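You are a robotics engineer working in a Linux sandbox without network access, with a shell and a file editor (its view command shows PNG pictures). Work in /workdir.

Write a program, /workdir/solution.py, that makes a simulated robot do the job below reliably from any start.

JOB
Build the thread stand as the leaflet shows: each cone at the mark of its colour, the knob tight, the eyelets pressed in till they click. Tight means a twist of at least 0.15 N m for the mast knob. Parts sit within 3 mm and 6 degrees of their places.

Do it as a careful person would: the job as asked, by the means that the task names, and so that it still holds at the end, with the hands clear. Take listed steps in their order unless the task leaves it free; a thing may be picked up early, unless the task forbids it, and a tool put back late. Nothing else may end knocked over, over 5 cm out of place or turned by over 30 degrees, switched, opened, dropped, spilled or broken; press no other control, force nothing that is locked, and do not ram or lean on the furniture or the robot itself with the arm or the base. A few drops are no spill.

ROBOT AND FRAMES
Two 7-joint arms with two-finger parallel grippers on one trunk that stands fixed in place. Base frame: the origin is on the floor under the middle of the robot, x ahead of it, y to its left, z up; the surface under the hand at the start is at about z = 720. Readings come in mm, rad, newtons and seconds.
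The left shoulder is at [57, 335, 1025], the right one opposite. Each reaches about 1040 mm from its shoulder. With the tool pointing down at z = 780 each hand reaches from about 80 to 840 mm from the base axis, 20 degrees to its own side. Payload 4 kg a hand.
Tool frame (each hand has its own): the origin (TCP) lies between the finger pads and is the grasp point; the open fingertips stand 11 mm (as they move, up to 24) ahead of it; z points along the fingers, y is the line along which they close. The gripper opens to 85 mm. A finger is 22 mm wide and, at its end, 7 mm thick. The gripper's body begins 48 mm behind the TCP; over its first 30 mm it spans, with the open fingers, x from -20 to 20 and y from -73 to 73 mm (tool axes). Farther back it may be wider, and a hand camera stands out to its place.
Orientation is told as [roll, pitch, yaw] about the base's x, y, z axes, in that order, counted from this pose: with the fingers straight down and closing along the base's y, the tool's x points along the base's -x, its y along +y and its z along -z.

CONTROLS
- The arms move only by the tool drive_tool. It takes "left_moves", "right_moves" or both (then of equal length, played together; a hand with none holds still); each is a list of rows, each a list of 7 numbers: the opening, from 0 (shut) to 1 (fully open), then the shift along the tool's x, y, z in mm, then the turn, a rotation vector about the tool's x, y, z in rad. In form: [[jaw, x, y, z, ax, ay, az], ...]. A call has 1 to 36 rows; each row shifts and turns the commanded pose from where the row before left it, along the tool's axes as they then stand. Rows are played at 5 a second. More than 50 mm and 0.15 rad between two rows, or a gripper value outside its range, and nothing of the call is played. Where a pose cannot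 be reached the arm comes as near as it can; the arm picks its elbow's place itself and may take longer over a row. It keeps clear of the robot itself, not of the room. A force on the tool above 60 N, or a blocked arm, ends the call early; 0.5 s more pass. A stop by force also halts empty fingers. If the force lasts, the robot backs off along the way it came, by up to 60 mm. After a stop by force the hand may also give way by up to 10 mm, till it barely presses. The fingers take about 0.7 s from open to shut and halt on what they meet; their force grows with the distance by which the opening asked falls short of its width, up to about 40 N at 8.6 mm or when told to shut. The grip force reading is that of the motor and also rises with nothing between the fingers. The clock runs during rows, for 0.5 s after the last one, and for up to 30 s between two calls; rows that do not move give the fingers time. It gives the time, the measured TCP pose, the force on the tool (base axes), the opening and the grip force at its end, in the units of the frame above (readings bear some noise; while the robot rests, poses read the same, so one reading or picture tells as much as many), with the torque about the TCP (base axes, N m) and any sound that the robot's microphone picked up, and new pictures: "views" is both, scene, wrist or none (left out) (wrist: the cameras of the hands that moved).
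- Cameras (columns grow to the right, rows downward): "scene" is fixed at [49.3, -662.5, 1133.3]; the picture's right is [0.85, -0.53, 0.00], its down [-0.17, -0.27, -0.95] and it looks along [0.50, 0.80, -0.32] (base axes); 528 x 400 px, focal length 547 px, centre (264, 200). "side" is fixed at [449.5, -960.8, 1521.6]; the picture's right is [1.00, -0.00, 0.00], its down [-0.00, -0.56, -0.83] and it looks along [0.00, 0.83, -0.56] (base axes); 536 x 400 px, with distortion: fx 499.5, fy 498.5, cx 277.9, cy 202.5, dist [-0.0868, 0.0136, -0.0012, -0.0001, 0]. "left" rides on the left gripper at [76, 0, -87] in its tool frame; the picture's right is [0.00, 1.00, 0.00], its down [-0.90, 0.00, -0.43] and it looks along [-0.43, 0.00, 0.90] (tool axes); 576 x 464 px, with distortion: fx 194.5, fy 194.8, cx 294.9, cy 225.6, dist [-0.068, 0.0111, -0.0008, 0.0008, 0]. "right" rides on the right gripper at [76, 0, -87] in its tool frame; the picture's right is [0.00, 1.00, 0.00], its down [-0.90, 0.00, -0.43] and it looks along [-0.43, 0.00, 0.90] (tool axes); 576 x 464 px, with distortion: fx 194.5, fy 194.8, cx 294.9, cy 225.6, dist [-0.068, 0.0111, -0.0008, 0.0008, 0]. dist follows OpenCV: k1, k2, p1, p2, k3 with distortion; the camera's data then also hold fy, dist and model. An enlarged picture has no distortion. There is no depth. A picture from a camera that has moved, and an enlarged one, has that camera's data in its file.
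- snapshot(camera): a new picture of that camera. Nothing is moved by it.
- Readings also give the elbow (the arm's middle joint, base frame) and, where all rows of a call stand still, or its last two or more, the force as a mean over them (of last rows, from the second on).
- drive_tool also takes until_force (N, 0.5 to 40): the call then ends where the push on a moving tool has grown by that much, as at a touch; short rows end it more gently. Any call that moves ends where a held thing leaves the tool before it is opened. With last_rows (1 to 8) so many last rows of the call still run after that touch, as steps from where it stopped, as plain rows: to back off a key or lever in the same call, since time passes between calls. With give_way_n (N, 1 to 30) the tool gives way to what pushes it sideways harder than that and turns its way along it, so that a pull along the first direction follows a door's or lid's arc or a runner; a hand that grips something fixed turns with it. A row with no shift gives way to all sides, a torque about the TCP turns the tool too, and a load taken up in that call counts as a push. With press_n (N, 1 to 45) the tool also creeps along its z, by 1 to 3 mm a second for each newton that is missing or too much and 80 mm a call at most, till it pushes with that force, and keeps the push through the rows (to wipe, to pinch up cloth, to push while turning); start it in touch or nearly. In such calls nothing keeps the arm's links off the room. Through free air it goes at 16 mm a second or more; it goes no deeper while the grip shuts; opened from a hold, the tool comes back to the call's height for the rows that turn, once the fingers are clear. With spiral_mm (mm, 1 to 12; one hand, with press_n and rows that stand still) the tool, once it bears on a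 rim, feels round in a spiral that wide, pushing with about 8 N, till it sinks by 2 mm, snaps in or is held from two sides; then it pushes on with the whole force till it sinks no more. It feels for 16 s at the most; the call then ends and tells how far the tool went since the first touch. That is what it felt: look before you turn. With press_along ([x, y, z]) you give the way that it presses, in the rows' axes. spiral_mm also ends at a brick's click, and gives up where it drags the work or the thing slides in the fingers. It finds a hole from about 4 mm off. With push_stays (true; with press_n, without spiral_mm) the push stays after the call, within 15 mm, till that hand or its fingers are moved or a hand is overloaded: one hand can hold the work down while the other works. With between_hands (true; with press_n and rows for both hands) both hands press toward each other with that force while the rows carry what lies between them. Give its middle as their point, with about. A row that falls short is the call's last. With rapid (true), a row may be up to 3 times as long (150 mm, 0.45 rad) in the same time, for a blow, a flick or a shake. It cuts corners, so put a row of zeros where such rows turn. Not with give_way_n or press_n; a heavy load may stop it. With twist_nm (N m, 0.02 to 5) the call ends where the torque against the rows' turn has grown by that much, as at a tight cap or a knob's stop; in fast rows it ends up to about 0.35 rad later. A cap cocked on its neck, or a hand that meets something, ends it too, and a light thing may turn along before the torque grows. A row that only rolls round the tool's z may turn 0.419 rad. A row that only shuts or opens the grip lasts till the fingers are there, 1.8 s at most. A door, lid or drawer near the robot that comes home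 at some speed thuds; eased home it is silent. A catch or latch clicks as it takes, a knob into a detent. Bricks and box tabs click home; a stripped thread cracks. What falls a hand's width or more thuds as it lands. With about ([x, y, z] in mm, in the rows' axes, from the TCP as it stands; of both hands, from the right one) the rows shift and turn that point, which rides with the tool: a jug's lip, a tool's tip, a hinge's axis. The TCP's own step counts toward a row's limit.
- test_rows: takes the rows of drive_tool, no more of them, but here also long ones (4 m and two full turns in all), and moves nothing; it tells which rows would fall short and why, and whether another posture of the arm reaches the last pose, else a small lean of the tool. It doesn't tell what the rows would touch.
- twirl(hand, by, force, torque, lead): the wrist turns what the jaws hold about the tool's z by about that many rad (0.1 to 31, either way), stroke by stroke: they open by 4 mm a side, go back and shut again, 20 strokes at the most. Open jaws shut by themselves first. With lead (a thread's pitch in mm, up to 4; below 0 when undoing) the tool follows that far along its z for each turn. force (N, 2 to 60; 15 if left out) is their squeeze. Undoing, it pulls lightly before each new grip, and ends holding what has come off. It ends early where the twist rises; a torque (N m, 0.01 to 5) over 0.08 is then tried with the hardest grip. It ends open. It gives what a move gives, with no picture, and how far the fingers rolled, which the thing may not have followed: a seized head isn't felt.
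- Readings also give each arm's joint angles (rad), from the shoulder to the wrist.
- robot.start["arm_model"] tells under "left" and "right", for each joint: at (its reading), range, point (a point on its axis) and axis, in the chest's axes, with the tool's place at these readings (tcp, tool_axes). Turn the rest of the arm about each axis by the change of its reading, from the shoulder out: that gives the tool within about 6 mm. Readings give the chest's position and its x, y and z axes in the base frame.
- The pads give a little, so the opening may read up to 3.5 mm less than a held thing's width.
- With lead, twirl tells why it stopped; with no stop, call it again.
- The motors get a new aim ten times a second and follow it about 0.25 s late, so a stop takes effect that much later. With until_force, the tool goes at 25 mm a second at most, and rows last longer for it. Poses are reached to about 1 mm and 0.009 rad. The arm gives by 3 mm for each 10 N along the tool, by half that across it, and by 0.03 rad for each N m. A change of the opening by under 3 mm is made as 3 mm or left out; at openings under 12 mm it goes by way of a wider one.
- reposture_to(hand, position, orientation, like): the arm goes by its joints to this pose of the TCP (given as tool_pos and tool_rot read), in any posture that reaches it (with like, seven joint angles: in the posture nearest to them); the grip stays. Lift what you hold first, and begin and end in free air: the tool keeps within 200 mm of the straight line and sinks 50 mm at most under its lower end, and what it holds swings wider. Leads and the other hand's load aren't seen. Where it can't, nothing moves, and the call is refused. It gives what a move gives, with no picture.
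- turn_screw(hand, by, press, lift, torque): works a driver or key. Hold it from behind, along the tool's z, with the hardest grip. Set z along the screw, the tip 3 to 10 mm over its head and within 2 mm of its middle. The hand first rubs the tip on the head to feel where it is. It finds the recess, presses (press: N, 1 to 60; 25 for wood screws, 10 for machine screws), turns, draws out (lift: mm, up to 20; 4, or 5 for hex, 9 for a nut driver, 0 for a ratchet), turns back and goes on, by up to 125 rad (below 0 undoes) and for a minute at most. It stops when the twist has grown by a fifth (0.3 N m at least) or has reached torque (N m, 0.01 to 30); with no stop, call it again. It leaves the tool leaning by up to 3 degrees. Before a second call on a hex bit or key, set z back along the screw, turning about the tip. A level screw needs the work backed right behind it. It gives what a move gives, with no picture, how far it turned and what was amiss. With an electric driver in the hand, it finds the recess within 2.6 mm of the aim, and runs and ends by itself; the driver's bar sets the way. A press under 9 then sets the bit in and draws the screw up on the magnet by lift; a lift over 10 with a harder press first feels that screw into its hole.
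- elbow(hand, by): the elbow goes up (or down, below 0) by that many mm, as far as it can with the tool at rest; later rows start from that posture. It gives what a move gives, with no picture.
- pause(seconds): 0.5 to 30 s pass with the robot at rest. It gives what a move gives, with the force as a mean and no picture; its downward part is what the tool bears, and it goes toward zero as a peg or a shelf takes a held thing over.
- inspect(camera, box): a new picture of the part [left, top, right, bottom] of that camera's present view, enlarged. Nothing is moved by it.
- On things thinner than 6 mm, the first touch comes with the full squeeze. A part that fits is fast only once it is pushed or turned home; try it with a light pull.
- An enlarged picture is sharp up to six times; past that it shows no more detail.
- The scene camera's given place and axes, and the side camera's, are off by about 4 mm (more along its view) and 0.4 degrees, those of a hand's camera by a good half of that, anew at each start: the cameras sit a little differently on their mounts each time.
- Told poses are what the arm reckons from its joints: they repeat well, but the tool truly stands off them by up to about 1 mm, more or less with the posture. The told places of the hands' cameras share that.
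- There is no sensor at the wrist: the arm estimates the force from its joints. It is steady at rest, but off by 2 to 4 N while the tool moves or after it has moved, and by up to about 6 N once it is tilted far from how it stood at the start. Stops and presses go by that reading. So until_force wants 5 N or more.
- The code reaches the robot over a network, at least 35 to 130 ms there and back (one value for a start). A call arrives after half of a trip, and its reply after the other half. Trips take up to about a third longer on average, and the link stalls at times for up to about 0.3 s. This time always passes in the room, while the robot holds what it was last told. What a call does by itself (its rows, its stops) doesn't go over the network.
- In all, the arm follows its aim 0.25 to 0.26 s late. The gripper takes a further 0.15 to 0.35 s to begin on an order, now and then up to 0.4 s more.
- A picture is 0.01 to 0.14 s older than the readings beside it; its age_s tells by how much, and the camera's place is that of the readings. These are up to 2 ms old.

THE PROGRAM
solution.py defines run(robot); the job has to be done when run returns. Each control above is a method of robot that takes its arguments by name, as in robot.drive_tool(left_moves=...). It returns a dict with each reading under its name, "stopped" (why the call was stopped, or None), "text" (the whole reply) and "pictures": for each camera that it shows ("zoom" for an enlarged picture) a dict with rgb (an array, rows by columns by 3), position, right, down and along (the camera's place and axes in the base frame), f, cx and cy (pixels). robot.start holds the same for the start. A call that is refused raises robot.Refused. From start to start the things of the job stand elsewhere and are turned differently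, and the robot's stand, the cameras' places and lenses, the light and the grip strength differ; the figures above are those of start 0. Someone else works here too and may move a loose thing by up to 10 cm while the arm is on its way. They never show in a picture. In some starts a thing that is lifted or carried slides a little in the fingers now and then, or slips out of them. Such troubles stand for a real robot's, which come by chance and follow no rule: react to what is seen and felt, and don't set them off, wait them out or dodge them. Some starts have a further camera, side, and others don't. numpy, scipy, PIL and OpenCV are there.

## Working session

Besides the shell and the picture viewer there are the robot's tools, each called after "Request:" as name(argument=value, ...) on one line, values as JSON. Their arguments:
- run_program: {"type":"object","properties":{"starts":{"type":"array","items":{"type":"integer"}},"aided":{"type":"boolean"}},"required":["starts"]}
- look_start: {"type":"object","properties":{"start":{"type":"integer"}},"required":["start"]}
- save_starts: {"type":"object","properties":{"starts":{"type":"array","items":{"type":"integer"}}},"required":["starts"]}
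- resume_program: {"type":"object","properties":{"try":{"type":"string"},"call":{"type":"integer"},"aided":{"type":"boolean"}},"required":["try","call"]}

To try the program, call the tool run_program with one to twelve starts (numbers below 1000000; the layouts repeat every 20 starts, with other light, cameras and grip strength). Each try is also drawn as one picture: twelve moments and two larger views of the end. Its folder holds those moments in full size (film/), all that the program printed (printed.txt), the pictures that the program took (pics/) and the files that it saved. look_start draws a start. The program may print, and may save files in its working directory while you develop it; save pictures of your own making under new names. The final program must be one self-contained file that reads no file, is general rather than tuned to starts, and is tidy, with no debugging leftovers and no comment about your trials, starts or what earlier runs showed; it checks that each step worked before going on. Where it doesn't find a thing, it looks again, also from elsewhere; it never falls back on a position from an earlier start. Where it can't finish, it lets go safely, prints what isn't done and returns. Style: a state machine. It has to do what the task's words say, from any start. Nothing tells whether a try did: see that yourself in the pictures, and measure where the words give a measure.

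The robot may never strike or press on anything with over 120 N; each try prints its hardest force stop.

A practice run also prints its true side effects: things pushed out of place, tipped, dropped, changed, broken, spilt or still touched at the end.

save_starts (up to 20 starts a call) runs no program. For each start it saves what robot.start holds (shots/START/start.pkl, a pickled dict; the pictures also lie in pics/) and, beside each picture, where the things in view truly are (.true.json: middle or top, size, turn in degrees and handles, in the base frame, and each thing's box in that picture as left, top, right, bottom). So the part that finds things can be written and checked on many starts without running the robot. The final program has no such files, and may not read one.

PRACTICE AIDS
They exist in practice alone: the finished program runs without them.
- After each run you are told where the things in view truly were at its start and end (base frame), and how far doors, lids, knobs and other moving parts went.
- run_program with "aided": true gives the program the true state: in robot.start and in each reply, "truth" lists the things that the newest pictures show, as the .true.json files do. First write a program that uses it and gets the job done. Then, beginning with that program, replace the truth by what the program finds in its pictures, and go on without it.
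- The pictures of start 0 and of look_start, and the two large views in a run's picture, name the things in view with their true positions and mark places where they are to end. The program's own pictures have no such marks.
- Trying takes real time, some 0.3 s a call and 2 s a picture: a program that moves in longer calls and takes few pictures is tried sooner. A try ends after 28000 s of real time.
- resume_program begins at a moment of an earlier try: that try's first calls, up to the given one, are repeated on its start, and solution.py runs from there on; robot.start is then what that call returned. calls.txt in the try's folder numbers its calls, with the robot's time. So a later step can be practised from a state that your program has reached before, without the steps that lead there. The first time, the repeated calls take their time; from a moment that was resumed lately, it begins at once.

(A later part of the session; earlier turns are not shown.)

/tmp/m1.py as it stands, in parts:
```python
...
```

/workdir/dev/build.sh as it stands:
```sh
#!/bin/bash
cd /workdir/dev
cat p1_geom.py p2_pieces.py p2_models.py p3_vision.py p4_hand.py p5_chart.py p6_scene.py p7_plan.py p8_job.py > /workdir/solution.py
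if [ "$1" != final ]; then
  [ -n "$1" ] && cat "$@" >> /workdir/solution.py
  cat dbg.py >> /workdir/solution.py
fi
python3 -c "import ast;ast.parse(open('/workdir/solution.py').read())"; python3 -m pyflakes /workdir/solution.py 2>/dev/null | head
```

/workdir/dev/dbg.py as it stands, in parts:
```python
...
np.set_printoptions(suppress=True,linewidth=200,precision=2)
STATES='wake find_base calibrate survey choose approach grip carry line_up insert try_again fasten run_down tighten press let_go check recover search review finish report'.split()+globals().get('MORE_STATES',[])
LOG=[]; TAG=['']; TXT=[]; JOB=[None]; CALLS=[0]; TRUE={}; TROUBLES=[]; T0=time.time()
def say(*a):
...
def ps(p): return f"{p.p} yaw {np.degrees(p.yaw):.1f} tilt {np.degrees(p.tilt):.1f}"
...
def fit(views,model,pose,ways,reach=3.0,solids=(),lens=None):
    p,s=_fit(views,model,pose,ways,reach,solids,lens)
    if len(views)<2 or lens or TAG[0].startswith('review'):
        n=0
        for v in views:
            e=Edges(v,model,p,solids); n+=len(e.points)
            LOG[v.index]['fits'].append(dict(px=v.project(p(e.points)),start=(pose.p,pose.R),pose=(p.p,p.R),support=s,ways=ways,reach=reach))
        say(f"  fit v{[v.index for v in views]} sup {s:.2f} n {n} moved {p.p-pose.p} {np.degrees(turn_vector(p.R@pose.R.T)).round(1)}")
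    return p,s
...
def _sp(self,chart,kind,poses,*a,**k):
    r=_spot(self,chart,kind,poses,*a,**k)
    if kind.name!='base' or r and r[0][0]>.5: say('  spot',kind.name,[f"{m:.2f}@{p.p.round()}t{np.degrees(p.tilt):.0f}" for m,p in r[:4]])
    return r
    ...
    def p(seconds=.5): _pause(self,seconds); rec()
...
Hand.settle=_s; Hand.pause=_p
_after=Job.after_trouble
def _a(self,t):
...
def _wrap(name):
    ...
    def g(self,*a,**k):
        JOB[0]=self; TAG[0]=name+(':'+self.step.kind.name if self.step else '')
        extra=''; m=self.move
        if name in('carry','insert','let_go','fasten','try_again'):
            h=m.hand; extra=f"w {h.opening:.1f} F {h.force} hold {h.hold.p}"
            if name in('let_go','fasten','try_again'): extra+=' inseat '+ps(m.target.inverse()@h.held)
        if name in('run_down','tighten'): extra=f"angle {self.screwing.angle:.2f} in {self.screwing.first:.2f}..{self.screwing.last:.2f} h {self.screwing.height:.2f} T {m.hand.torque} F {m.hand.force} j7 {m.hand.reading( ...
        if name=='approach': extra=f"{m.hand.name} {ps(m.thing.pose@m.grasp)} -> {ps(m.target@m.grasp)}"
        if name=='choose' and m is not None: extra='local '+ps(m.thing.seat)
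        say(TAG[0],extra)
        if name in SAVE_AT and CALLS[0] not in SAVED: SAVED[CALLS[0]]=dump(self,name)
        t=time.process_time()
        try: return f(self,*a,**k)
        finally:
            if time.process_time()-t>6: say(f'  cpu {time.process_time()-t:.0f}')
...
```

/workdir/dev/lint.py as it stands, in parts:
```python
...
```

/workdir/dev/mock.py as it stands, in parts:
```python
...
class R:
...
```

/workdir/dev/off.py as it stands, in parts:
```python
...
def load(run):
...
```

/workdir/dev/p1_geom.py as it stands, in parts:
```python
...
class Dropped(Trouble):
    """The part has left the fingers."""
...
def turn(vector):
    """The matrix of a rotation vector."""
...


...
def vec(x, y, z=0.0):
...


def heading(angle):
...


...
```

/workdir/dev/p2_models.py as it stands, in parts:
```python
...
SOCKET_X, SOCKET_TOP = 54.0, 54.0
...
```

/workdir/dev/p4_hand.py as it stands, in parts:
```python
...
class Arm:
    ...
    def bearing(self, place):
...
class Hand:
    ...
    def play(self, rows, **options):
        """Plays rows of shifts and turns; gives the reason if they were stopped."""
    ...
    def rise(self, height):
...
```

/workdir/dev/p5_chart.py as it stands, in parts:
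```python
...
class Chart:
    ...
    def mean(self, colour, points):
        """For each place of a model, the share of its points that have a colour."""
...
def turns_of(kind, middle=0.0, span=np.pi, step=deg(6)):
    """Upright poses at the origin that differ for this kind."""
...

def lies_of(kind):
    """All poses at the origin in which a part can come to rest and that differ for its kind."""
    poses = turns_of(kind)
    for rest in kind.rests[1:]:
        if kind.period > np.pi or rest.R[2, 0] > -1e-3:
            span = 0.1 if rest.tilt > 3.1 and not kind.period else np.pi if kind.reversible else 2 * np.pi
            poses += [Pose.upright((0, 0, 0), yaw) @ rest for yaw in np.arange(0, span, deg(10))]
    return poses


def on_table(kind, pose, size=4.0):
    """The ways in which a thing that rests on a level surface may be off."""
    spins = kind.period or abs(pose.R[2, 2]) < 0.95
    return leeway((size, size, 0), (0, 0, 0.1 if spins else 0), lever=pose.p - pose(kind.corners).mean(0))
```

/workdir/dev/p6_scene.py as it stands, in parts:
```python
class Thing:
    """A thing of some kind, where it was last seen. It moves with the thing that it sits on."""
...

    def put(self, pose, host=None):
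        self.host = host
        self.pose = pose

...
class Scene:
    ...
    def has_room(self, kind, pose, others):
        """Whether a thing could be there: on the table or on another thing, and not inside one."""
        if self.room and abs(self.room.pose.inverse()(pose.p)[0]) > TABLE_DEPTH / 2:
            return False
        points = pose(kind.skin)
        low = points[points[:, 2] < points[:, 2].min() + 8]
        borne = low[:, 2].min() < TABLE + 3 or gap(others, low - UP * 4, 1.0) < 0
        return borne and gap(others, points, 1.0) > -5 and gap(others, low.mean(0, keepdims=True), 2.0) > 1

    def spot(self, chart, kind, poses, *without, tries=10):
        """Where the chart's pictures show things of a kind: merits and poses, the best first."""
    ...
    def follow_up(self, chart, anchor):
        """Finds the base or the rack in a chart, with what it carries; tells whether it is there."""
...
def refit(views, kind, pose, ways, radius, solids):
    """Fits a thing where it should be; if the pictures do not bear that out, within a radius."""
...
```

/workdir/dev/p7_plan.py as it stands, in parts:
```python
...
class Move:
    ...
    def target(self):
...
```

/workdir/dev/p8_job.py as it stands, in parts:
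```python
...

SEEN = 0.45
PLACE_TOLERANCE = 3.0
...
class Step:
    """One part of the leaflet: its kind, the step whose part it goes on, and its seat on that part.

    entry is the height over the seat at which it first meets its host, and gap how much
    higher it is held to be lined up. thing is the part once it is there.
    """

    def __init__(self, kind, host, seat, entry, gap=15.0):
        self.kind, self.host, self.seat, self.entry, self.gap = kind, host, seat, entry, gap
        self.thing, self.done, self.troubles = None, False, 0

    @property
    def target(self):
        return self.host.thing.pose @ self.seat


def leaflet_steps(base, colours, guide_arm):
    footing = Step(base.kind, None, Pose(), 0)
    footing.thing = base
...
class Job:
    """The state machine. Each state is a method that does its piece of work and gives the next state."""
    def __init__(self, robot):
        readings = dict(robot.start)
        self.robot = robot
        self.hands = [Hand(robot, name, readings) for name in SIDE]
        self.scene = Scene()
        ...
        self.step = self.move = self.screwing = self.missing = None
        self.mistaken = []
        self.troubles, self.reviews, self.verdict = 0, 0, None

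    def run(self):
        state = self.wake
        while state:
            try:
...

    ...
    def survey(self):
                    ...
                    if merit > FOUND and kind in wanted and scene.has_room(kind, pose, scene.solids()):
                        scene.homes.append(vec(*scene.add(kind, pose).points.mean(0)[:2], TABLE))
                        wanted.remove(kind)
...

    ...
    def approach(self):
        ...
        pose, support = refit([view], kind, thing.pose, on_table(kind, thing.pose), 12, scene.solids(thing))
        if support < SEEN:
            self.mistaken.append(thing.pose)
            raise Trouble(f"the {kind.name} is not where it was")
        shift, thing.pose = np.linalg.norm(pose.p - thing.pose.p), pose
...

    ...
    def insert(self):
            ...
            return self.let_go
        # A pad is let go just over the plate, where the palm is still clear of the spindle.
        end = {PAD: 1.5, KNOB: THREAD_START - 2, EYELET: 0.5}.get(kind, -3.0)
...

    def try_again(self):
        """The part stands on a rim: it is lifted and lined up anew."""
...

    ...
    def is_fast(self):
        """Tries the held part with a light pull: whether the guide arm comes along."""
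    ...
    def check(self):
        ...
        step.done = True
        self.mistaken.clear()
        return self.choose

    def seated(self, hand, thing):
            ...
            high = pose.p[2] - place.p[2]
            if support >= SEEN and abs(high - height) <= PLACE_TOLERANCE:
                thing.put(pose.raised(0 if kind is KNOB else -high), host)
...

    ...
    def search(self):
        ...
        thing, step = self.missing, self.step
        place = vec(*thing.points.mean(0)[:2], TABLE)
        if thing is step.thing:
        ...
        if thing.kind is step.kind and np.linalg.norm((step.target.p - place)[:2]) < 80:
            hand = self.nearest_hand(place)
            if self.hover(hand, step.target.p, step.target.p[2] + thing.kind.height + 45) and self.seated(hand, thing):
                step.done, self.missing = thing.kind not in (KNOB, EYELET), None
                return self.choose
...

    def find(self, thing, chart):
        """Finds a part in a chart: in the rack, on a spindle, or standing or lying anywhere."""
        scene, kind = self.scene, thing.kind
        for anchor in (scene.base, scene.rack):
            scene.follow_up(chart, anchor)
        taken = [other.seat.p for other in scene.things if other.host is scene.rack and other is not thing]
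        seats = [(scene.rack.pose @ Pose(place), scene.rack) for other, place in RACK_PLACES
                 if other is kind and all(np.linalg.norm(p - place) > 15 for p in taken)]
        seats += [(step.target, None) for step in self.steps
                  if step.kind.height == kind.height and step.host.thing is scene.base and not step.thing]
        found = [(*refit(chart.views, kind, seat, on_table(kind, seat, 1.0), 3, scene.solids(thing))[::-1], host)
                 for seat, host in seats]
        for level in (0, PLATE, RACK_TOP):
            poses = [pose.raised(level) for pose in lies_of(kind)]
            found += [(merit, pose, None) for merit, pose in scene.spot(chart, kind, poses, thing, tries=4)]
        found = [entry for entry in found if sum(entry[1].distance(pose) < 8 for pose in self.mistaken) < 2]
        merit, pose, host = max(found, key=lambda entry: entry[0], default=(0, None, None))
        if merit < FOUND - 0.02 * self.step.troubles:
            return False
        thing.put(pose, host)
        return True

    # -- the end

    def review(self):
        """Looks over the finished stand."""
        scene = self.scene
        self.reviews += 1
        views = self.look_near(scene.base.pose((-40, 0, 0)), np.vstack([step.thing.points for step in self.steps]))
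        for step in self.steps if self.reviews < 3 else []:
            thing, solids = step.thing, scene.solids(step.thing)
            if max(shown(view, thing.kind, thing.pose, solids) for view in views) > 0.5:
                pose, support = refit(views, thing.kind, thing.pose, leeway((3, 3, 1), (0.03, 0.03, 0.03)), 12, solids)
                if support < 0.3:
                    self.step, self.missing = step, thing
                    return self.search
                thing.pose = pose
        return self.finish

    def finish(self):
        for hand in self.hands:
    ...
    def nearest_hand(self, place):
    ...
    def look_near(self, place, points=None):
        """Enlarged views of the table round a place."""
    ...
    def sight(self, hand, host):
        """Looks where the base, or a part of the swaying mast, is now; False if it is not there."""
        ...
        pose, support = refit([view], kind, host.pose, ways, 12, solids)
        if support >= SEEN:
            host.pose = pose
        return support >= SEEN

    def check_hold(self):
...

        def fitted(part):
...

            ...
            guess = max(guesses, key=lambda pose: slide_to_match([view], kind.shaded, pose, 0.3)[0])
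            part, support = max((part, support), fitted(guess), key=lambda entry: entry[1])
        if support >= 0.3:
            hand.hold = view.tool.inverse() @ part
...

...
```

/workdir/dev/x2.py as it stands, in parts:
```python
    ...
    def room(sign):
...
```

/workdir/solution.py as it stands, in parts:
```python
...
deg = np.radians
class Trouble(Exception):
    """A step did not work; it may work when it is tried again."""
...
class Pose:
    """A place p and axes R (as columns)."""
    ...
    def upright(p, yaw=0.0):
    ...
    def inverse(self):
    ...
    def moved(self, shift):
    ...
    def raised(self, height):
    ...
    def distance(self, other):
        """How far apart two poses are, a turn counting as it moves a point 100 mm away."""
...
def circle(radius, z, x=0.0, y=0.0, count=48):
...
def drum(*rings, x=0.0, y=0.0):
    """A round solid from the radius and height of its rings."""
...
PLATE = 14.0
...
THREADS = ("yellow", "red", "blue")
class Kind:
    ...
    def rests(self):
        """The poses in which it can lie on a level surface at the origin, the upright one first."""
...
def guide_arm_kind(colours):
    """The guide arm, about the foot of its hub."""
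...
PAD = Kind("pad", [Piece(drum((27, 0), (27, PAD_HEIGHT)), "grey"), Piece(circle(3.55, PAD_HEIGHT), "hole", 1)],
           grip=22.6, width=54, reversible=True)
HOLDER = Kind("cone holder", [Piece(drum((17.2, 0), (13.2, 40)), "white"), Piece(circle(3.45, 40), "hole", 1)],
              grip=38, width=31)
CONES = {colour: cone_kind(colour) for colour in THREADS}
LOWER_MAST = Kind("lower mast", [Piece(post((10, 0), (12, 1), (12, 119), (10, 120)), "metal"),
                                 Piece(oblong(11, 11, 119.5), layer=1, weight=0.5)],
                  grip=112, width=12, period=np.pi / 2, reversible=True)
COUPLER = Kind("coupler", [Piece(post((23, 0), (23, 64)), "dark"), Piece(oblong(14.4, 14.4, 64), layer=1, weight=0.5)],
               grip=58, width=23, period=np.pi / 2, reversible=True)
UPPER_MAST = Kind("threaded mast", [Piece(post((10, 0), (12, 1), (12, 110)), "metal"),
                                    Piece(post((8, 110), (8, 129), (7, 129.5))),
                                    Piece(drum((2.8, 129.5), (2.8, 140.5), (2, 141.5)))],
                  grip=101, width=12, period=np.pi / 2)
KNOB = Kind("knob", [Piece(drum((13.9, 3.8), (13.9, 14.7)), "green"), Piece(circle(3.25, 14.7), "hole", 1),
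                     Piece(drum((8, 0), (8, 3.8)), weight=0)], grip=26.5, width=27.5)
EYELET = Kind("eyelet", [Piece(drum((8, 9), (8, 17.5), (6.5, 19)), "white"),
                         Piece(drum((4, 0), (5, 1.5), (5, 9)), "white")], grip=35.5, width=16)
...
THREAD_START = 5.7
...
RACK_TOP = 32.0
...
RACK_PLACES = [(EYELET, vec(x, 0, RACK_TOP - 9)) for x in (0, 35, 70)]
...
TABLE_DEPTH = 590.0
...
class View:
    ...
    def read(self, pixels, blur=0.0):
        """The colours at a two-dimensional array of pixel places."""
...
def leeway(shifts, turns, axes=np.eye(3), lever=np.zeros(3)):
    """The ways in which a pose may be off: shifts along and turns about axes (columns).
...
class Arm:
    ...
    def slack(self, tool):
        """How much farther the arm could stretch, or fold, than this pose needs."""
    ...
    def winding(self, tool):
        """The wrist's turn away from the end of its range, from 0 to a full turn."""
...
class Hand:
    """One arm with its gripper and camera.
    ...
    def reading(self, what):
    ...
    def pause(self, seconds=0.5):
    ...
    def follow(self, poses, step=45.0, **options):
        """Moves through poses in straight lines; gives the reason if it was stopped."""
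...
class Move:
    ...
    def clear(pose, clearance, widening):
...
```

```bash
cd /workdir/dev; cat > ed.py <<'E'
def sub(f,a,b):
    s=open('/workdir/dev/'+f).read(); assert s.count(a)==1,(f,s.count(a),a); open('/workdir/dev/'+f,'w').write(s.replace(a,b))
def between(f,a,b,new):
    s=open('/workdir/dev/'+f).read(); assert s.count(a)==1,(f,s.count(a),a); i=s.index(a); j=s.index(b,i); open('/workdir/dev/'+f,'w').write(s[:i]+new+s[j:])
E
python3 - <<'E'
from ed import *
between('p5_chart.py','def lies_of(kind):','def on_table','''def lies_of(kind):
    """For each way in which a part can come to rest, the poses at the origin that differ for its kind."""
    lies = [turns_of(kind)]
    for rest in kind.rests[1:]:
        if kind.period > np.pi or rest.R[2, 0] > -1e-3:
            span = 0.1 if rest.tilt > 3.1 and not kind.period else np.pi if kind.reversible else 2 * np.pi
            lies.append([Pose.upright((0, 0, 0), yaw) @ rest for yaw in np.arange(0, span, deg(10))])
    return lies


''')
sub('p6_scene.py','''        if self.room and abs(self.room.pose.inverse()(pose.p)[0]) > TABLE_DEPTH / 2:
            return False
        points = pose(kind.skin)
''','''        points = pose(kind.skin)
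        if self.room and abs(self.room.pose.inverse()(points.mean(0))[0]) > TABLE_DEPTH / 2 - 5:
            return False
''')
between('p8_job.py','    def find(self, thing, chart):','    # -- the end','''    def find(self, thing, chart):
        """Looks closely at the places where a chart may show a part; tells whether it is at one of them."""
        scene, kind = self.scene, thing.kind
        for anchor in (scene.base, scene.rack):
            scene.follow_up(chart, anchor)
        guesses, solids = self.guesses(thing, chart), scene.solids(thing)
        for _ in range(3):
            if not guesses:
                break
            place = guesses[0].middle
            views = self.look_near(place, drum((kind.height / 2 + 20, -20), (kind.height / 2 + 20, 20)) + place)
            near = [guess for guess in guesses if np.linalg.norm((guess.middle - place)[:2]) < 30]
            guesses = [guess for guess in guesses if guess not in near]
            fits = [(*refit(views, kind, g.pose, on_table(kind, g.pose), 12, solids), g.host) for g in near]
            pose, support, host = max(fits, key=lambda entry: entry[1])
            if support < 0.7:
                # It may lie propped on something.
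                ways = leeway((4, 4, 8), (0.15, 0.15, 0.15), lever=pose.p - place)
                propped, better = fit(views, kind.model, fit(views, kind.model, pose, ways, 12.0, solids)[0], ways, 6.0, solids)
                if better > support + 0.15:
                    pose, support = propped, better - 0.05
            if support >= self.enough:
                thing.put(pose, host)
                return True
        return False

    def guesses(self, thing, chart):
        """Where a chart may show a part, the likeliest first: in the rack, on a spindle, or anywhere."""
        scene, kind = self.scene, thing.kind
        taken = [other.seat.p for other in scene.things if other.host is scene.rack and other is not thing]
        seats = [(scene.rack.pose @ Pose(place), scene.rack) for other, place in RACK_PLACES
                 if other is kind and all(np.linalg.norm(p - place) > 15 for p in taken)]
        seats += [(step.target, None) for step in self.steps
                  if step.kind.height == kind.height and step.host.thing is scene.base and not step.thing]
        found = [(fit(chart.views, kind.model, seat, on_table(kind, seat, 1.0), 4.0, scene.solids(thing))[1], seat, host)
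                 for seat, host in seats]
        for level, poses in itertools.product((0, PLATE, RACK_TOP), lies_of(kind)):
            poses = [pose.raised(level) for pose in poses]
            found += [(merit, pose, None) for merit, pose in scene.spot(chart, kind, poses, thing, tries=3)]
        found.sort(key=lambda entry: np.linalg.norm(entry[1].p - thing.pose.p) / 2000 - entry[0])
        return [Thing(kind, pose, host) for merit, pose, host in found if merit > 0.3]

''')
sub('p6_scene.py','''    def put(self, pose, host=None):''','''    @property
    def middle(self):
        return (self.points.min(0) + self.points.max(0)) / 2

    def put(self, pose, host=None):''')
sub('p8_job.py','''        self.mistaken = []
''','')
sub('p8_job.py','''            self.mistaken.append(thing.pose)
            raise Trouble(f"the {kind.name} is not where''','''            raise Trouble(f"the {kind.name} is not where''')
sub('p8_job.py','''            self.mistaken.append(thing.pose)
''','')
sub('p8_job.py','''        self.mistaken.clear()
''','')
sub('p8_job.py','SEEN = 0.45','SEEN = 0.55')
sub('p8_job.py','''    def run(self):
        state''','''    @property
    def enough(self):
        """The share of a part's outline that has to show; less is asked after each trouble."""
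        return SEEN - 0.02 * self.step.troubles

    def run(self):
        state''')
sub('p8_job.py','if support < SEEN:','if support < self.enough:')
sub('p8_job.py','if support >= SEEN and abs','if support >= self.enough and abs')
sub('p8_job.py','''        if support >= SEEN:
            host.pose = pose
        return support >= SEEN''','''        if support >= self.enough:
            host.pose = pose
        return support >= self.enough''')
sub('p8_job.py','''        hand = self.nearest_hand(place)
        points = circle(160, 0, count=8) + place if points is None else points
''','''        hand, middle = self.nearest_hand(place), self.scene.base.pose.p
        points = circle(160, 0, count=8) + place if points is None else points
        # The hand stays over the part of the table that was surveyed.
        place = np.clip(place, middle - (250, 290, 0), middle + (120, 290, 0))
''')
sub('p8_job.py','''            part, support = max((part, support), fitted(guess), key=lambda entry: entry[1])
''','''            shifted, better = fitted(guess)
            if better > support + 0.15:
                part, support = shifted, better
''')
between('p8_job.py','''        # A pad is let go just over the plate''','    def try_again','''        return self.lower

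    def lower(self):
        """Slides the part down to its seat; where it catches on the way, it is wiggled free."""
        move, hand, kind = self.move, self.move.hand, self.move.thing.kind
        # A pad is let go just over the plate, where the palm is still clear of the spindle.
        top, end = move.height, {PAD: 1.5, KNOB: THREAD_START - 2, EYELET: 0.5}.get(kind, -3.0)
        depths = [*np.arange(1.0, min(top - end, 9)), top - end]
        hand.follow([hand.aim.moved(-move.axis * depth) for depth in depths], 2.5, until_force=7)
        self.step.thing = move.thing
        hand.pause()
        if kind is EYELET:
            self.sight(hand, move.host)
        if move.height < max(end, 0) + 3 or (kind is KNOB and self.is_fast()):
            move.thing.put(hand.held, move.host)
            return self.fasten
        if top - move.height < 1.5:
            return self.try_again
        pressed = hand.aim.moved(-move.axis * 1.5)
        hand.follow([pressed.moved(aside) for aside in circle(1.0, 0, count=8)] + [pressed])
        hand.pause()
        hand.aim = hand.pose
        return self.lower

''')
sub('dbg.py',"insert try_again","insert lower try_again")
sub('dbg.py',"_after=Job.after_trouble","""_go=Hand.go
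def _g(self,poses,step=45.0):
    try: _go(self,poses,step)
    except Trouble:
        g=poses[-1]; say('  SHORT at',ps(self.pose),'for',ps(g),'d',round(self.pose.distance(g),1),'J',self.reading('joint angles'),f'slack {self.arm.slack(g):.0f} wind {np.degrees(self.arm.winding(g)):.0f}','lean',g.R[:,2]); raise
Hand.go=_g
_after=Job.after_trouble""")
sub('dbg.py',"if len(views)<2 or lens or TAG[0].startswith('review'):","if len(views)<2 or lens or TAG[0].startswith('review') or (views[0].f[0]>500 and TAG[0].startswith('search')):")
sub('dbg.py',"if kind.name!='base' or r and r[0][0]>.5:","if r and r[0][0]>(.5 if kind.name in('base','rack') else .3):")
sub('dbg.py',"if name in('carry','insert','let_go','fasten','try_again'):","if name in('carry','insert','let_go','fasten','try_again','lower'):")
sub('dbg.py',"if name in('let_go','fasten','try_again'):","if name in('let_go','fasten','try_again','lower'):")
E
sed -i 's/vec(\*thing.points.mean(0)\[:2\], TABLE)/vec(*thing.middle[:2], TABLE)/; s/vec(\*scene.add(kind, pose).points.mean(0)\[:2\], TABLE)/vec(*scene.add(kind, pose).middle[:2], TABLE)/' p8_job.py
./build.sh final; python3 lint.py ../solution.py; python3 /tmp/m1.py 0; python3 - <<'E'
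exec(open('/workdir/dev/off.py').read())
for k in [PAD,HOLDER,CONES['red'],LOWER_MAST,COUPLER,UPPER_MAST,KNOB,EYELET,guide_arm_kind(THREADS)]: print(k.name,[(round(np.degrees(l[0].tilt)),len(l)) for l in lies_of(k)],[round(np.degrees(r.tilt)) for r in k.rests])
E
python3 -c "
import pickle;m=pickle.load(open('/workdir/shots/0/start.pkl','rb'))['arm_model'];print(m['left']['range'],m['right']['range'])"
```

```text
[270, 320, 328, 568, 810, 849, 1179, 1225, 1357, 1379, 1442, 1447, 1480, 1705, 1750, 1766] long lines
The thread stand is built.
0 padL padL padL[16, 16] conR conL[8, 8] conR[24, 24] yelL redL bluL lowR couR thrL guiL knoR[0, 2] eyeR[0, 4] eyeL[0, 4] eyeL[0, 4] sim 701 calls 384 pics 102 slack 1 cpu 11 [2.1, 'choose']
pad [(0, 1), (90, 18)] [0, 90, 90]
cone holder [(0, 1), (180, 1), (96, 36)] [0, 96, 180, 96]
red cone [(0, 1), (180, 1), (95, 36)] [0, 95, 180, 95]
lower mast [(0, 6), (90, 18)] [0, 90, 90]
coupler [(0, 6), (90, 18)] [0, 90, 90]
threaded mast [(0, 6), (90, 36)] [0, 90, 90]
knob [(0, 1), (180, 1), (90, 36)] [0, 90, 180, 90]
eyelet [(0, 1), (180, 1), (90, 36)] [0, 180, 90, 90]
guide arm [(0, 60), (90, 36), (170, 36), (90, 36)] [0, 90, 170, 90]
[[-3.05433, 3.05433], [-2.19911, 2.19911], [-3.05433, 3.05433], [0.03491, 2.53073], [-3.05433, 3.05433], [-2.04204, 2.04204], [-3.05433, 3.05433]] [[-3.05433, 3.05433], [-2.19911, 2.19911], [-3.05433, 3.05433], [0.03491, 2.53073], [-3.05433, 3.05433], [-2.04204, 2.04204], [-3.05433, 3.05433]]
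```

```bash
cd /workdir/dev; cat > x5.py <<'E'

# drop experiment
_leaflet=leaflet_steps
def leaflet_steps(base,colours,guide_arm):
    S=_leaflet(base,colours,guide_arm); foot=S[0].host
    order=globals().get('ORDER') or [6,3,9,10,13,14,12,11,7,4,15]
    S=[S[i] for i in order]
    for s in S:
        s.dropped=False
        if s.host is not foot: s.host=foot; s.seat=Pose((SOCKET_X,0,130))
    return S
_carry=Job.carry; _approach=Job.approach; RNG=[]
def _c(self):
    step,move=self.step,self.move; hand=move.hand
    if step.dropped or not move.host: return _carry(self)
    step.dropped=True
    if not RNG: RNG.append(np.random.default_rng(int(self.scene.base.pose.p[0]*100)))
    rng=RNG[0]; topple=rng.random()<0.7; step.mine=move.thing
    way=(move.target.p-hand.pose.p)*(1,1,0); way/=np.linalg.norm(way)
    if step.kind in(LOWER_MAST,UPPER_MAST,EYELET): way=-way*.3+vec(-.3,-.9)
    else: way=heading(rng.random()*6.3)*.5
    hand.rise(30.0)
    goal=hand.aim.moved(way*(75 if topple else 25))
    if topple: goal=Pose(goal.p,goal.R@turn((0,deg(-32 if (goal.R[:,0]@heading(hand.arm.bearing(goal.p)))<0 else 32),0)))
    hand.follow([goal],20.0); hand.pause()
    say('  DROP',step.kind.name,'topple' if topple else 'plain',ps(hand.held))
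    hand.jaw=min(1,(step.kind.width+20)/85); hand.load=None
    hand.play([np.zeros(6)]); hand.pause(2)
    raise Dropped('test drop')
Job.carry=_c
def _ap(self):
    step,move=self.step,self.move
    if step.dropped and move.host and move.thing is step.mine:
        say('  UPRIGHT',step.kind.name,ps(move.thing.pose),'troubles',step.troubles); step.done=True; step.thing=move.thing; return self.choose
    return _approach(self)
Job.approach=_ap
_choose=Job.choose
def _ch(self):
    step=next((s for s in self.steps if not s.done),None)
    if step is None: return self.finish
    if step.troubles>=4 or getattr(step,'turns',0)>5:
        say('  FAILED',step.kind.name); step.done=True; step.thing=step.mine; return self.choose
    step.turns=getattr(step,'turns',0)+1
    if step.dropped:
        others=[t for t in self.scene.things if t.kind is step.kind and t is not step.mine]
        extra=[Step(step.kind,step.host,step.seat,0) for t in others]
        for s,t in zip(extra,others): s.thing=t; s.done=True
        self.steps+=extra
        try: return _choose(self)
        finally: del self.steps[len(self.steps)-len(extra):]
    return _choose(self)
Job.choose=_ch
_search=Job.search
def _se(self):
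    if self.step.troubles>=4: self.missing=None; return self.choose
    return _search(self)
Job.search=_se
E
./build.sh x5.py
```

```text
(no output)
```

Request:
run_program(starts=[21,45,68,114], aided=true)

```text
start 21: the program ran to its end; ended at 1020 s after 682 calls; force stops 0; side effects: none; picture: runs/017_start21/film.png
truly, at the start (base frame, mm): thread stand base middle [588.0, -80.0, 762.0], turned -90.0 degrees; rubber pad middle [353.0, 12.0, 724.0], turned 84.0 degrees; cone holder middle [394.0, -402.0, 740.0], turned -60.0 degrees; blue thread cone middle [552.0, 178.0, 774.0], turned -96.0 degrees; rubber pad middle [503.0, 94.0, 724.0], turned -122.0 degrees; cone holder middle [348.0, -64.0, 740.0], turned 173.0 degrees; red thread cone middle [625.0, 190.0, 774.0], turned -89.0 degrees; rubber pad middle [402.0, 161.0, 724.0], turned -81.0 degrees; cone holder middle [392.0, -303.0, 740.0], turned -111.0 degrees; yellow thread cone middle [619.0, 105.0, 774.0], turned -92.0 degrees; lower mast middle [580.0, -244.0, 787.0], turned -89.0 degrees; mast coupler middle [547.0, -361.0, 752.0], turned -128.0 degrees; threaded mast middle [626.0, -243.0, 798.0], turned -89.0 degrees; guide arm middle [460.0, -76.0, 730.0], turned -91.0 degrees; mast knob middle [651.0, -354.0, 727.0], turned -25.0 degrees; thread eyelet middle [468.0, -245.0, 752.0], turned -89.0 degrees
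truly, at the end (base frame, mm): thread stand base middle [588.0, -80.0, 762.0], turned -90.0 degrees; rubber pad middle [353.0, 12.0, 724.0], turned 84.0 degrees; cone holder middle [373.0, -387.0, 740.0], turned -60.0 degrees; blue thread cone middle [552.0, 178.0, 774.0], turned -96.0 degrees; rubber pad middle [503.0, 94.0, 724.0], turned -122.0 degrees; cone holder middle [348.0, -64.0, 740.0], turned 173.0 degrees; red thread cone middle [625.0, 190.0, 774.0], turned -89.0 degrees; rubber pad middle [402.0, 161.0, 724.0], turned -81.0 degrees; cone holder middle [392.0, -303.0, 740.0], turned -111.0 degrees; yellow thread cone middle [619.0, 93.0, 774.0], turned -90.0 degrees; lower mast middle [479.0, -353.0, 726.0], turned 131.0 degrees; mast coupler middle [487.0, -386.0, 731.0], turned -74.0 degrees; threaded mast middle [650.0, -352.0, 791.0], turned 179.0 degrees; guide arm middle [486.0, -87.0, 730.0], turned -96.0 degrees; mast knob middle [759.0, -254.0, 727.0], turned 146.0 degrees; thread eyelet middle [468.0, -243.0, 752.0], turned -89.0 degrees
Not finished, because the right hand did not get to its place. Not in place: red cone, cone holder, eyelet.
1055s real ['69:carry:yellow cone:test drop', '109:carry:cone holder:test drop', '148:carry:lower mast:test drop', '170:choose:lower mast:the lower mast cannot be reached', '201:choose:lower mast:the lower mast cannot be reached', '223:choose:lower mast:the lower mast cannot be reached'] 31

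start 45: the program ran to its end; ended at 1155 s after 822 calls; force stops 0; side effects: none; picture: runs/017_start45/film.png
truly, at the start (base frame, mm): thread stand base middle [500.0, 80.0, 762.0], turned -87.0 degrees; rubber pad middle [280.0, 248.0, 724.0], turned -118.0 degrees; cone holder middle [618.0, -262.0, 740.0], turned 120.0 degrees; blue thread cone middle [407.0, 322.0, 774.0], turned -117.0 degrees; rubber pad middle [367.0, 240.0, 724.0], turned -90.0 degrees; cone holder middle [266.0, 52.0, 740.0], turned 178.0 degrees; red thread cone middle [716.0, 332.0, 774.0], turned 133.0 degrees; rubber pad middle [295.0, -143.0, 724.0], turned -16.0 degrees; cone holder middle [325.0, -254.0, 740.0], turned -104.0 degrees; yellow thread cone middle [526.0, 274.0, 774.0], turned -92.0 degrees; lower mast middle [486.0, -108.0, 787.0], turned -87.0 degrees; mast coupler middle [337.0, -27.0, 752.0], turned 96.0 degrees; threaded mast middle [532.0, -105.0, 798.0], turned -87.0 degrees; guide arm middle [362.0, 97.0, 730.0], turned -83.0 degrees; mast knob middle [490.0, -256.0, 727.0], turned -78.0 degrees; thread eyelet middle [375.0, -114.0, 752.0], turned -87.0 degrees
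truly, at the end (base frame, mm): thread stand base middle [500.0, 80.0, 762.0], turned -87.0 degrees; rubber pad middle [280.0, 248.0, 724.0], turned -118.0 degrees; cone holder middle [618.0, -262.0, 740.0], turned 120.0 degrees; blue thread cone middle [407.0, 322.0, 774.0], turned -117.0 degrees; rubber pad middle [367.0, 240.0, 724.0], turned -90.0 degrees; cone holder middle [299.0, 12.0, 735.0], turned -106.0 degrees; red thread cone middle [716.0, 332.0, 774.0], turned 133.0 degrees; rubber pad middle [295.0, -143.0, 724.0], turned -16.0 degrees; cone holder middle [325.0, -254.0, 740.0], turned -104.0 degrees; yellow thread cone middle [568.0, 335.0, 774.0], turned -85.0 degrees; lower mast middle [402.0, -198.0, 726.0], turned -88.0 degrees; mast coupler middle [341.0, -32.0, 752.0], turned 99.0 degrees; threaded mast middle [532.0, -105.0, 798.0], turned -87.0 degrees; guide arm middle [362.0, 98.0, 730.0], turned -83.0 degrees; mast knob middle [490.0, -256.0, 727.0], turned -78.0 degrees; thread eyelet middle [375.0, -114.0, 752.0], turned -87.0 degrees
EXC AttributeError("'Step' object has no attribute 'mine'") choose:coupler
1276s real ['70:carry:yellow cone:test drop', '109:carry:cone holder:test drop', '197:search:cone holder:the cone holder was not found', '285:search:cone holder:the cone holder was not found', '373:search:cone holder:the cone holder was not found', '394:carry:lower mast:test drop'] 13

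start 68: the program ran to its end; ended at 756 s after 489 calls; force stops 0; side effects: ts coupler is still touched; picture: runs/017_start68/film.png
truly, at the start (base frame, mm): thread stand base middle [506.0, 22.0, 762.0], turned -96.0 degrees; rubber pad middle [251.0, 100.0, 724.0], turned -174.0 degrees; cone holder middle [261.0, -316.0, 740.0], turned -111.0 degrees; blue thread cone middle [446.0, 224.0, 774.0], turned -112.0 degrees; rubber pad middle [368.0, 290.0, 724.0], turned 180.0 degrees; cone holder middle [434.0, -274.0, 740.0], turned 107.0 degrees; red thread cone middle [537.0, 272.0, 774.0], turned -100.0 degrees; rubber pad middle [292.0, 212.0, 724.0], turned -71.0 degrees; cone holder middle [273.0, -47.0, 740.0], turned 3.0 degrees; yellow thread cone middle [532.0, 197.0, 774.0], turned -90.0 degrees; lower mast middle [416.0, -166.0, 787.0], turned -87.0 degrees; mast coupler middle [327.0, -275.0, 752.0], turned -17.0 degrees; threaded mast middle [462.0, -164.0, 798.0], turned -87.0 degrees; guide arm middle [367.0, 48.0, 730.0], turned -81.0 degrees; mast knob middle [557.0, -302.0, 727.0], turned 20.0 degrees; thread eyelet middle [305.0, -173.0, 752.0], turned -87.0 degrees
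truly, at the end (base frame, mm): thread stand base middle [506.0, 22.0, 762.0], turned -96.0 degrees; rubber pad middle [251.0, 100.0, 724.0], turned -174.0 degrees; cone holder middle [261.0, -316.0, 740.0], turned -111.0 degrees; blue thread cone middle [446.0, 224.0, 774.0], turned -112.0 degrees; rubber pad middle [368.0, 290.0, 724.0], turned 180.0 degrees; cone holder middle [434.0, -274.0, 740.0], turned 107.0 degrees; red thread cone middle [533.0, 275.0, 774.0], turned -100.0 degrees; rubber pad middle [292.0, 212.0, 724.0], turned -71.0 degrees; cone holder middle [269.0, -51.0, 735.0], turned -124.0 degrees; yellow thread cone middle [537.0, 185.0, 750.0], turned -22.0 degrees; lower mast middle [320.0, -259.0, 726.0], turned 76.0 degrees; mast coupler middle [353.0, -325.0, 983.0], turned 53.0 degrees; threaded mast middle [462.0, -164.0, 798.0], turned -87.0 degrees; guide arm middle [367.0, 48.0, 730.0], turned -81.0 degrees; mast knob middle [557.0, -302.0, 727.0], turned 20.0 degrees; thread eyelet middle [305.0, -173.0, 752.0], turned -87.0 degrees
Not finished, because there is no room to put the coupler down. Not in place: coupler, knob, eyelet, guide arm, threaded mast, red cone, cone holder, eyelet.
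822s real ['70:carry:yellow cone:test drop', '124:search:yellow cone:the right hand did not get to its ', '178:search:yellow cone:the right hand did not get to its ', '237:search:yellow cone:the yellow cone was not found', '258:carry:cone holder:test drop', '304:approach:cone holder:the right hand did not get to its '] 14

start 114: the program ran to its end; ended at 609 s after 405 calls; force stops 0; side effects: ts coupler is still touched; picture: runs/017_start114/film.png
truly, at the start (base frame, mm): thread stand base middle [498.0, 14.0, 762.0], turned -93.0 degrees; rubber pad middle [380.0, 272.0, 724.0], turned 10.0 degrees; cone holder middle [256.0, -94.0, 740.0], turned 34.0 degrees; blue thread cone middle [461.0, 225.0, 774.0], turned -90.0 degrees; rubber pad middle [263.0, -6.0, 724.0], turned 50.0 degrees; cone holder middle [292.0, -255.0, 740.0], turned 64.0 degrees; red thread cone middle [541.0, 279.0, 774.0], turned -100.0 degrees; rubber pad middle [268.0, 124.0, 724.0], turned 49.0 degrees; cone holder middle [573.0, -286.0, 740.0], turned -13.0 degrees; yellow thread cone middle [551.0, 202.0, 774.0], turned -85.0 degrees; lower mast middle [470.0, -201.0, 787.0], turned -88.0 degrees; mast coupler middle [424.0, -321.0, 752.0], turned 1.0 degrees; threaded mast middle [516.0, -199.0, 798.0], turned -88.0 degrees; guide arm middle [361.0, -36.0, 730.0], turned -91.0 degrees; mast knob middle [469.0, -300.0, 727.0], turned 23.0 degrees; thread eyelet middle [358.0, -205.0, 752.0], turned -88.0 degrees
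truly, at the end (base frame, mm): thread stand base middle [498.0, 14.0, 762.0], turned -93.0 degrees; rubber pad middle [380.0, 272.0, 724.0], turned 10.0 degrees; cone holder middle [304.0, -57.0, 735.0], turned -177.0 degrees; blue thread cone middle [461.0, 225.0, 774.0], turned -90.0 degrees; rubber pad middle [263.0, -3.0, 724.0], turned 53.0 degrees; cone holder middle [292.0, -255.0, 740.0], turned 64.0 degrees; red thread cone middle [541.0, 279.0, 774.0], turned -100.0 degrees; rubber pad middle [268.0, 124.0, 724.0], turned 49.0 degrees; cone holder middle [573.0, -286.0, 740.0], turned -13.0 degrees; yellow thread cone middle [560.0, 209.0, 774.0], turned -88.0 degrees; lower mast middle [480.0, -271.0, 726.0], turned -79.0 degrees; mast coupler middle [257.0, -99.0, 1055.0], turned -29.0 degrees; threaded mast middle [516.0, -199.0, 798.0], turned -88.0 degrees; guide arm middle [361.0, -36.0, 730.0], turned -91.0 degrees; mast knob middle [526.0, -374.0, 727.0], turned 46.0 degrees; thread eyelet middle [358.0, -205.0, 752.0], turned -88.0 degrees
Not finished, because the right hand did not get to its place. Not in place: coupler, knob, eyelet, guide arm, threaded mast, red cone, cone holder, eyelet.
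669s real ['70:carry:yellow cone:test drop', '109:carry:cone holder:test drop', '178:choose:cone holder:the cone holder cannot be reached', '200:choose:cone holder:the cone holder cannot be reached', '222:choose:cone holder:the cone holder cannot be reached', '243:carry:lower mast:test drop'] 19
```

```bash
cd /workdir; for s in 21 45; do echo "=== $s"; grep -E "DROP|UPRIGHT|FAILED|TROUBLE|SHORT|choose:|approach:|cpu" runs/017_start$s/log.txt | grep -v "test drop" | sed 's/Trouble //' | cut -c1-210 | head -75; done
```

```text
=== 21
[52 102s]   cpu 12
[52 102s] approach:yellow cone right [617.74 103.52 795.  ] yaw -45.0 tilt 180.0 -> [ 577.14 -158.91  817.6 ] yaw -29.7 tilt 180.0
[67 137s]   DROP yellow cone plain [618.81  92.   813.3 ] yaw -14.6 tilt 0.0
[91 171s] choose:yellow cone local [618.98  91.78 720.  ] yaw -0.0 tilt 0.0
[91 171s] approach:yellow cone right [618.98  91.78 795.  ] yaw -15.0 tilt 180.0 -> [ 577.14 -158.91  817.6 ] yaw -29.7 tilt 180.0
[91 171s]   UPRIGHT yellow cone [618.98  91.78 720.  ] yaw 15.0 tilt 0.0 troubles 1
[91 171s] choose:yellow cone local [618.98  91.78 720.  ] yaw 15.0 tilt 0.0
[91 171s] approach:cone holder right [ 393.96 -403.34  758.  ] yaw -75.0 tilt 180.0 -> [ 577.14 -158.91  780.6 ] yaw -44.7 tilt 180.0
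[107 197s]   DROP cone holder topple [ 373.56 -393.41  840.35] yaw -35.0 tilt 31.8
[131 229s] choose:cone holder local [ 372.26 -387.74  720.  ] yaw -0.0 tilt 0.0
[131 229s] approach:cone holder right [ 372.26 -387.74  758.  ] yaw -75.0 tilt 180.0 -> [ 577.14 -158.91  780.6 ] yaw -44.7 tilt 180.0
[131 229s]   UPRIGHT cone holder [ 372.26 -387.74  720.  ] yaw -30.0 tilt 0.0 troubles 1
[131 229s] choose:cone holder local [ 372.26 -387.74  720.  ] yaw -30.0 tilt 0.0
[131 229s] approach:lower mast right [ 579.45 -243.65  839.  ] yaw -178.8 tilt 180.0 -> [630.78 -80.65 846.  ] yaw -89.7 tilt 180.0
[146 252s]   DROP lower mast topple [ 610.75 -332.56  857.33] yaw -89.0 tilt 31.6
[170 290s] choose:lower mast local [ 538.88 -344.81  726.  ] yaw 13.6 tilt 90.0
[170 290s] TROUBLE the lower mast cannot be reached
[201 328s]   cpu 6
[201 328s] choose:lower mast 
[201 328s] TROUBLE the lower mast cannot be reached
[223 358s] choose:lower mast 
[223 358s] TROUBLE the lower mast cannot be reached
[227 364s] choose:lower mast 
[227 364s]   FAILED lower mast
[227 364s] choose:lower mast 
[227 364s] approach:coupler right [ 546.75 -361.53  778.  ] yaw -123.7 tilt 180.0 -> [630.78 -80.65 908.  ] yaw -89.7 tilt 180.0
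[242 385s]   DROP coupler topple [ 581.63 -370.91  841.82] yaw -37.5 tilt 32.1
[266 420s] choose:coupler local [ 517.79 -377.45  731.5 ] yaw 15.9 tilt 90.0
[266 420s] TROUBLE the coupler cannot be reached
[288 448s] choose:coupler 
[288 448s] TROUBLE the coupler cannot be reached
[310 475s] choose:coupler 
[310 475s] TROUBLE the coupler cannot be reached
[314 484s] choose:coupler 
[314 484s]   FAILED coupler
[314 484s] choose:coupler 
[314 484s] approach:knob right [ 650.8 -354.   746.5] yaw -105.0 tilt 180.0 -> [630.78 -80.65 876.5 ] yaw -59.7 tilt 180.0
[329 505s]   DROP knob topple [ 688.69 -357.74  837.36] yaw -49.1 tilt 31.9
[353 538s] choose:knob local [ 758.87 -253.77  738.35] yaw 3.0 tilt 178.6
[353 538s] TROUBLE the knob cannot be reached
[404 612s]   cpu 7
[404 612s] TROUBLE the knob was not found
[426 640s] choose:knob 
[426 640s] TROUBLE the knob cannot be reached
[430 648s] choose:knob 
[430 648s]   FAILED knob
[430 648s] choose:knob 
[430 648s] approach:eyelet right [ 502.97 -245.21  778.5 ] yaw -163.8 tilt 180.0 -> [630.78 -80.65 885.5 ] yaw -14.7 tilt 180.0
[445 671s]   DROP eyelet topple [ 485.35 -324.6   862.36] yaw -151.1 tilt 31.7
[469 709s] choose:eyelet local [ 377.05 -352.29  739.  ] yaw -0.0 tilt 180.0
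[469 709s] TROUBLE the eyelet cannot be reached
[491 734s] choose:eyelet 
[491 734s] TROUBLE the eyelet cannot be reached
[513 761s] choose:eyelet 
[513 761s] TROUBLE the eyelet cannot be reached
[517 767s] choose:eyelet 
[517 767s]   FAILED eyelet
[517 767s] choose:eyelet 
[517 767s] approach:guide arm right [486.19 -76.95 746.  ] yaw 179.3 tilt 180.0 -> [630.78 -80.65 876.  ] yaw -179.7 tilt 180.0
[532 790s]   DROP guide arm plain [477.81 -85.48 833.5 ] yaw -0.4 tilt 0.0
[556 838s]   cpu 17
[556 838s] choose:guide arm local [512.19 -90.61 720.  ] yaw -5.3 tilt 0.0
[556 838s] approach:guide arm right [512.19 -90.61 746.  ] yaw 174.7 tilt 180.0 -> [630.78 -80.65 876.  ] yaw -179.7 tilt 180.0
[556 838s]   UPRIGHT guide arm [512.19 -90.61 720.  ] yaw -5.3 tilt 0.0 troubles 1
[556 838s] choose:guide arm local [512.19 -90.61 720.  ] yaw -5.3 tilt 0.0
[556 838s] approach:threaded mast right [ 625.44 -242.72  828.  ] yaw -88.8 tilt 180.0 -> [630.78 -80.65 951.  ] yaw -89.7 tilt 180.0
[571 861s]   DROP threaded mast topple [ 603.37 -387.21  856.8 ] yaw 0.7 tilt 32.2
[595 893s] choose:threaded mast local [ 640.88 -208.23  738.53] yaw 0.6 tilt 89.7
[595 893s] TROUBLE the threaded mast cannot be reached
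[626 935s] choose:threaded mast 
[626 935s] approach:threaded mast right [ 613.09 -286.17  764.01] yaw 58.5 tilt 161.9 -> [ 650.8  -364.65  815.  ] yaw 90.0 tilt 120.0
[647 974s] choose:threaded mast local [ 650.63 -353.61  720.  ] yaw -90.0 tilt 0.0
[647 974s] approach:threaded mast right [ 650.63 -353.61  821.  ] yaw -90.0 tilt 180.0 -> [630.78 -80.65 951.  ] yaw -89.7 tilt 180.0
[647 974s]   UPRIGHT threaded mast [ 650.63 -353.61  720.  ] yaw -0.0 tilt 0.0 troubles 2
[647 974s] choose:threaded mast local [ 650.63 -353.61  720.  ] yaw -0.0 tilt 0.0
=== 45
[52 88s]   cpu 14
[52 88s] approach:yellow cone left [526.58 273.88 795.  ] yaw 45.0 tilt 180.0 -> [493.32   1.91 817.6 ] yaw 3.3 tilt 180.0
[68 127s]   DROP yellow cone topple [563.75 338.88 845.51] yaw 45.1 tilt 31.8
[92 162s]   cpu 6
[92 162s] choose:yellow cone local [568.08 334.34 720.  ] yaw -0.0 tilt 0.0
[92 162s] approach:yellow cone left [568.08 334.34 795.  ] yaw 45.0 tilt 180.0 -> [493.32   1.91 817.6 ] yaw 3.3 tilt 180.0
[92 162s]   UPRIGHT yellow cone [568.08 334.34 720.  ] yaw 45.0 tilt 0.0 troubles 1
[92 162s] choose:yellow cone local [568.08 334.34 720.  ] yaw 45.0 tilt 0.0
[92 162s] approach:cone holder left [265.22  51.76 758.  ] yaw -15.0 tilt 180.0 -> [493.32   1.91 780.6 ] yaw 3.3 tilt 180.0
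[107 185s]   DROP cone holder topple [254.94  23.95 840.25] yaw -15.1 tilt 31.8
[197 307s]   cpu 13
[197 307s] TROUBLE the cone holder was not found
[285 425s]   cpu 14
[285 425s] TROUBLE the cone holder was not found
[373 540s]   cpu 13
[373 540s] TROUBLE the cone holder was not found
[377 548s] choose:cone holder local [254.94  23.95 729.06] yaw -15.1 tilt 31.8
[377 548s]   FAILED cone holder
[377 548s] choose:cone holder local [254.94  23.95 729.06] yaw -15.1 tilt 31.8
[377 548s] approach:lower mast right [ 485.65 -107.43  839.  ] yaw -176.9 tilt 180.0 -> [542.76  82.88 846.  ] yaw 3.3 tilt 180.0
[392 572s]   DROP lower mast topple [ 516.43 -193.16  857.49] yaw -177.4 tilt 32.0
[416 609s] choose:lower mast local [ 461.42 -195.13  726.  ] yaw 2.3 tilt 90.0
[416 609s] TROUBLE the lower mast cannot be reached
[438 638s] choose:lower mast 
[438 638s] TROUBLE the lower mast cannot be reached
[460 666s] choose:lower mast 
[460 666s] TROUBLE the lower mast cannot be reached
[464 672s] choose:lower mast 
[464 672s]   FAILED lower mast
[464 672s] choose:lower mast 
[464 672s] approach:coupler right [336.64 -26.5  778.  ] yaw 3.9 tilt 180.0 -> [542.76  82.88 908.  ] yaw 3.3 tilt 180.0
[554 794s]   cpu 15
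[554 794s] TROUBLE the cone holder was not found
[642 914s]   cpu 16
[642 914s] TROUBLE the cone holder was not found
[730 1030s]   cpu 15
[730 1030s] TROUBLE the cone holder was not found
[818 1145s]   cpu 13
[818 1145s] TROUBLE the cone holder was not found
[822 1155s] choose:coupler local [340.08 -31.46 720.  ] yaw 8.7 tilt 0.0
[822 1155s]   FAILED coupler
    say('  FAILED',step.kind.name); step.done=True; step.thing=step.mine; return self.choose
```

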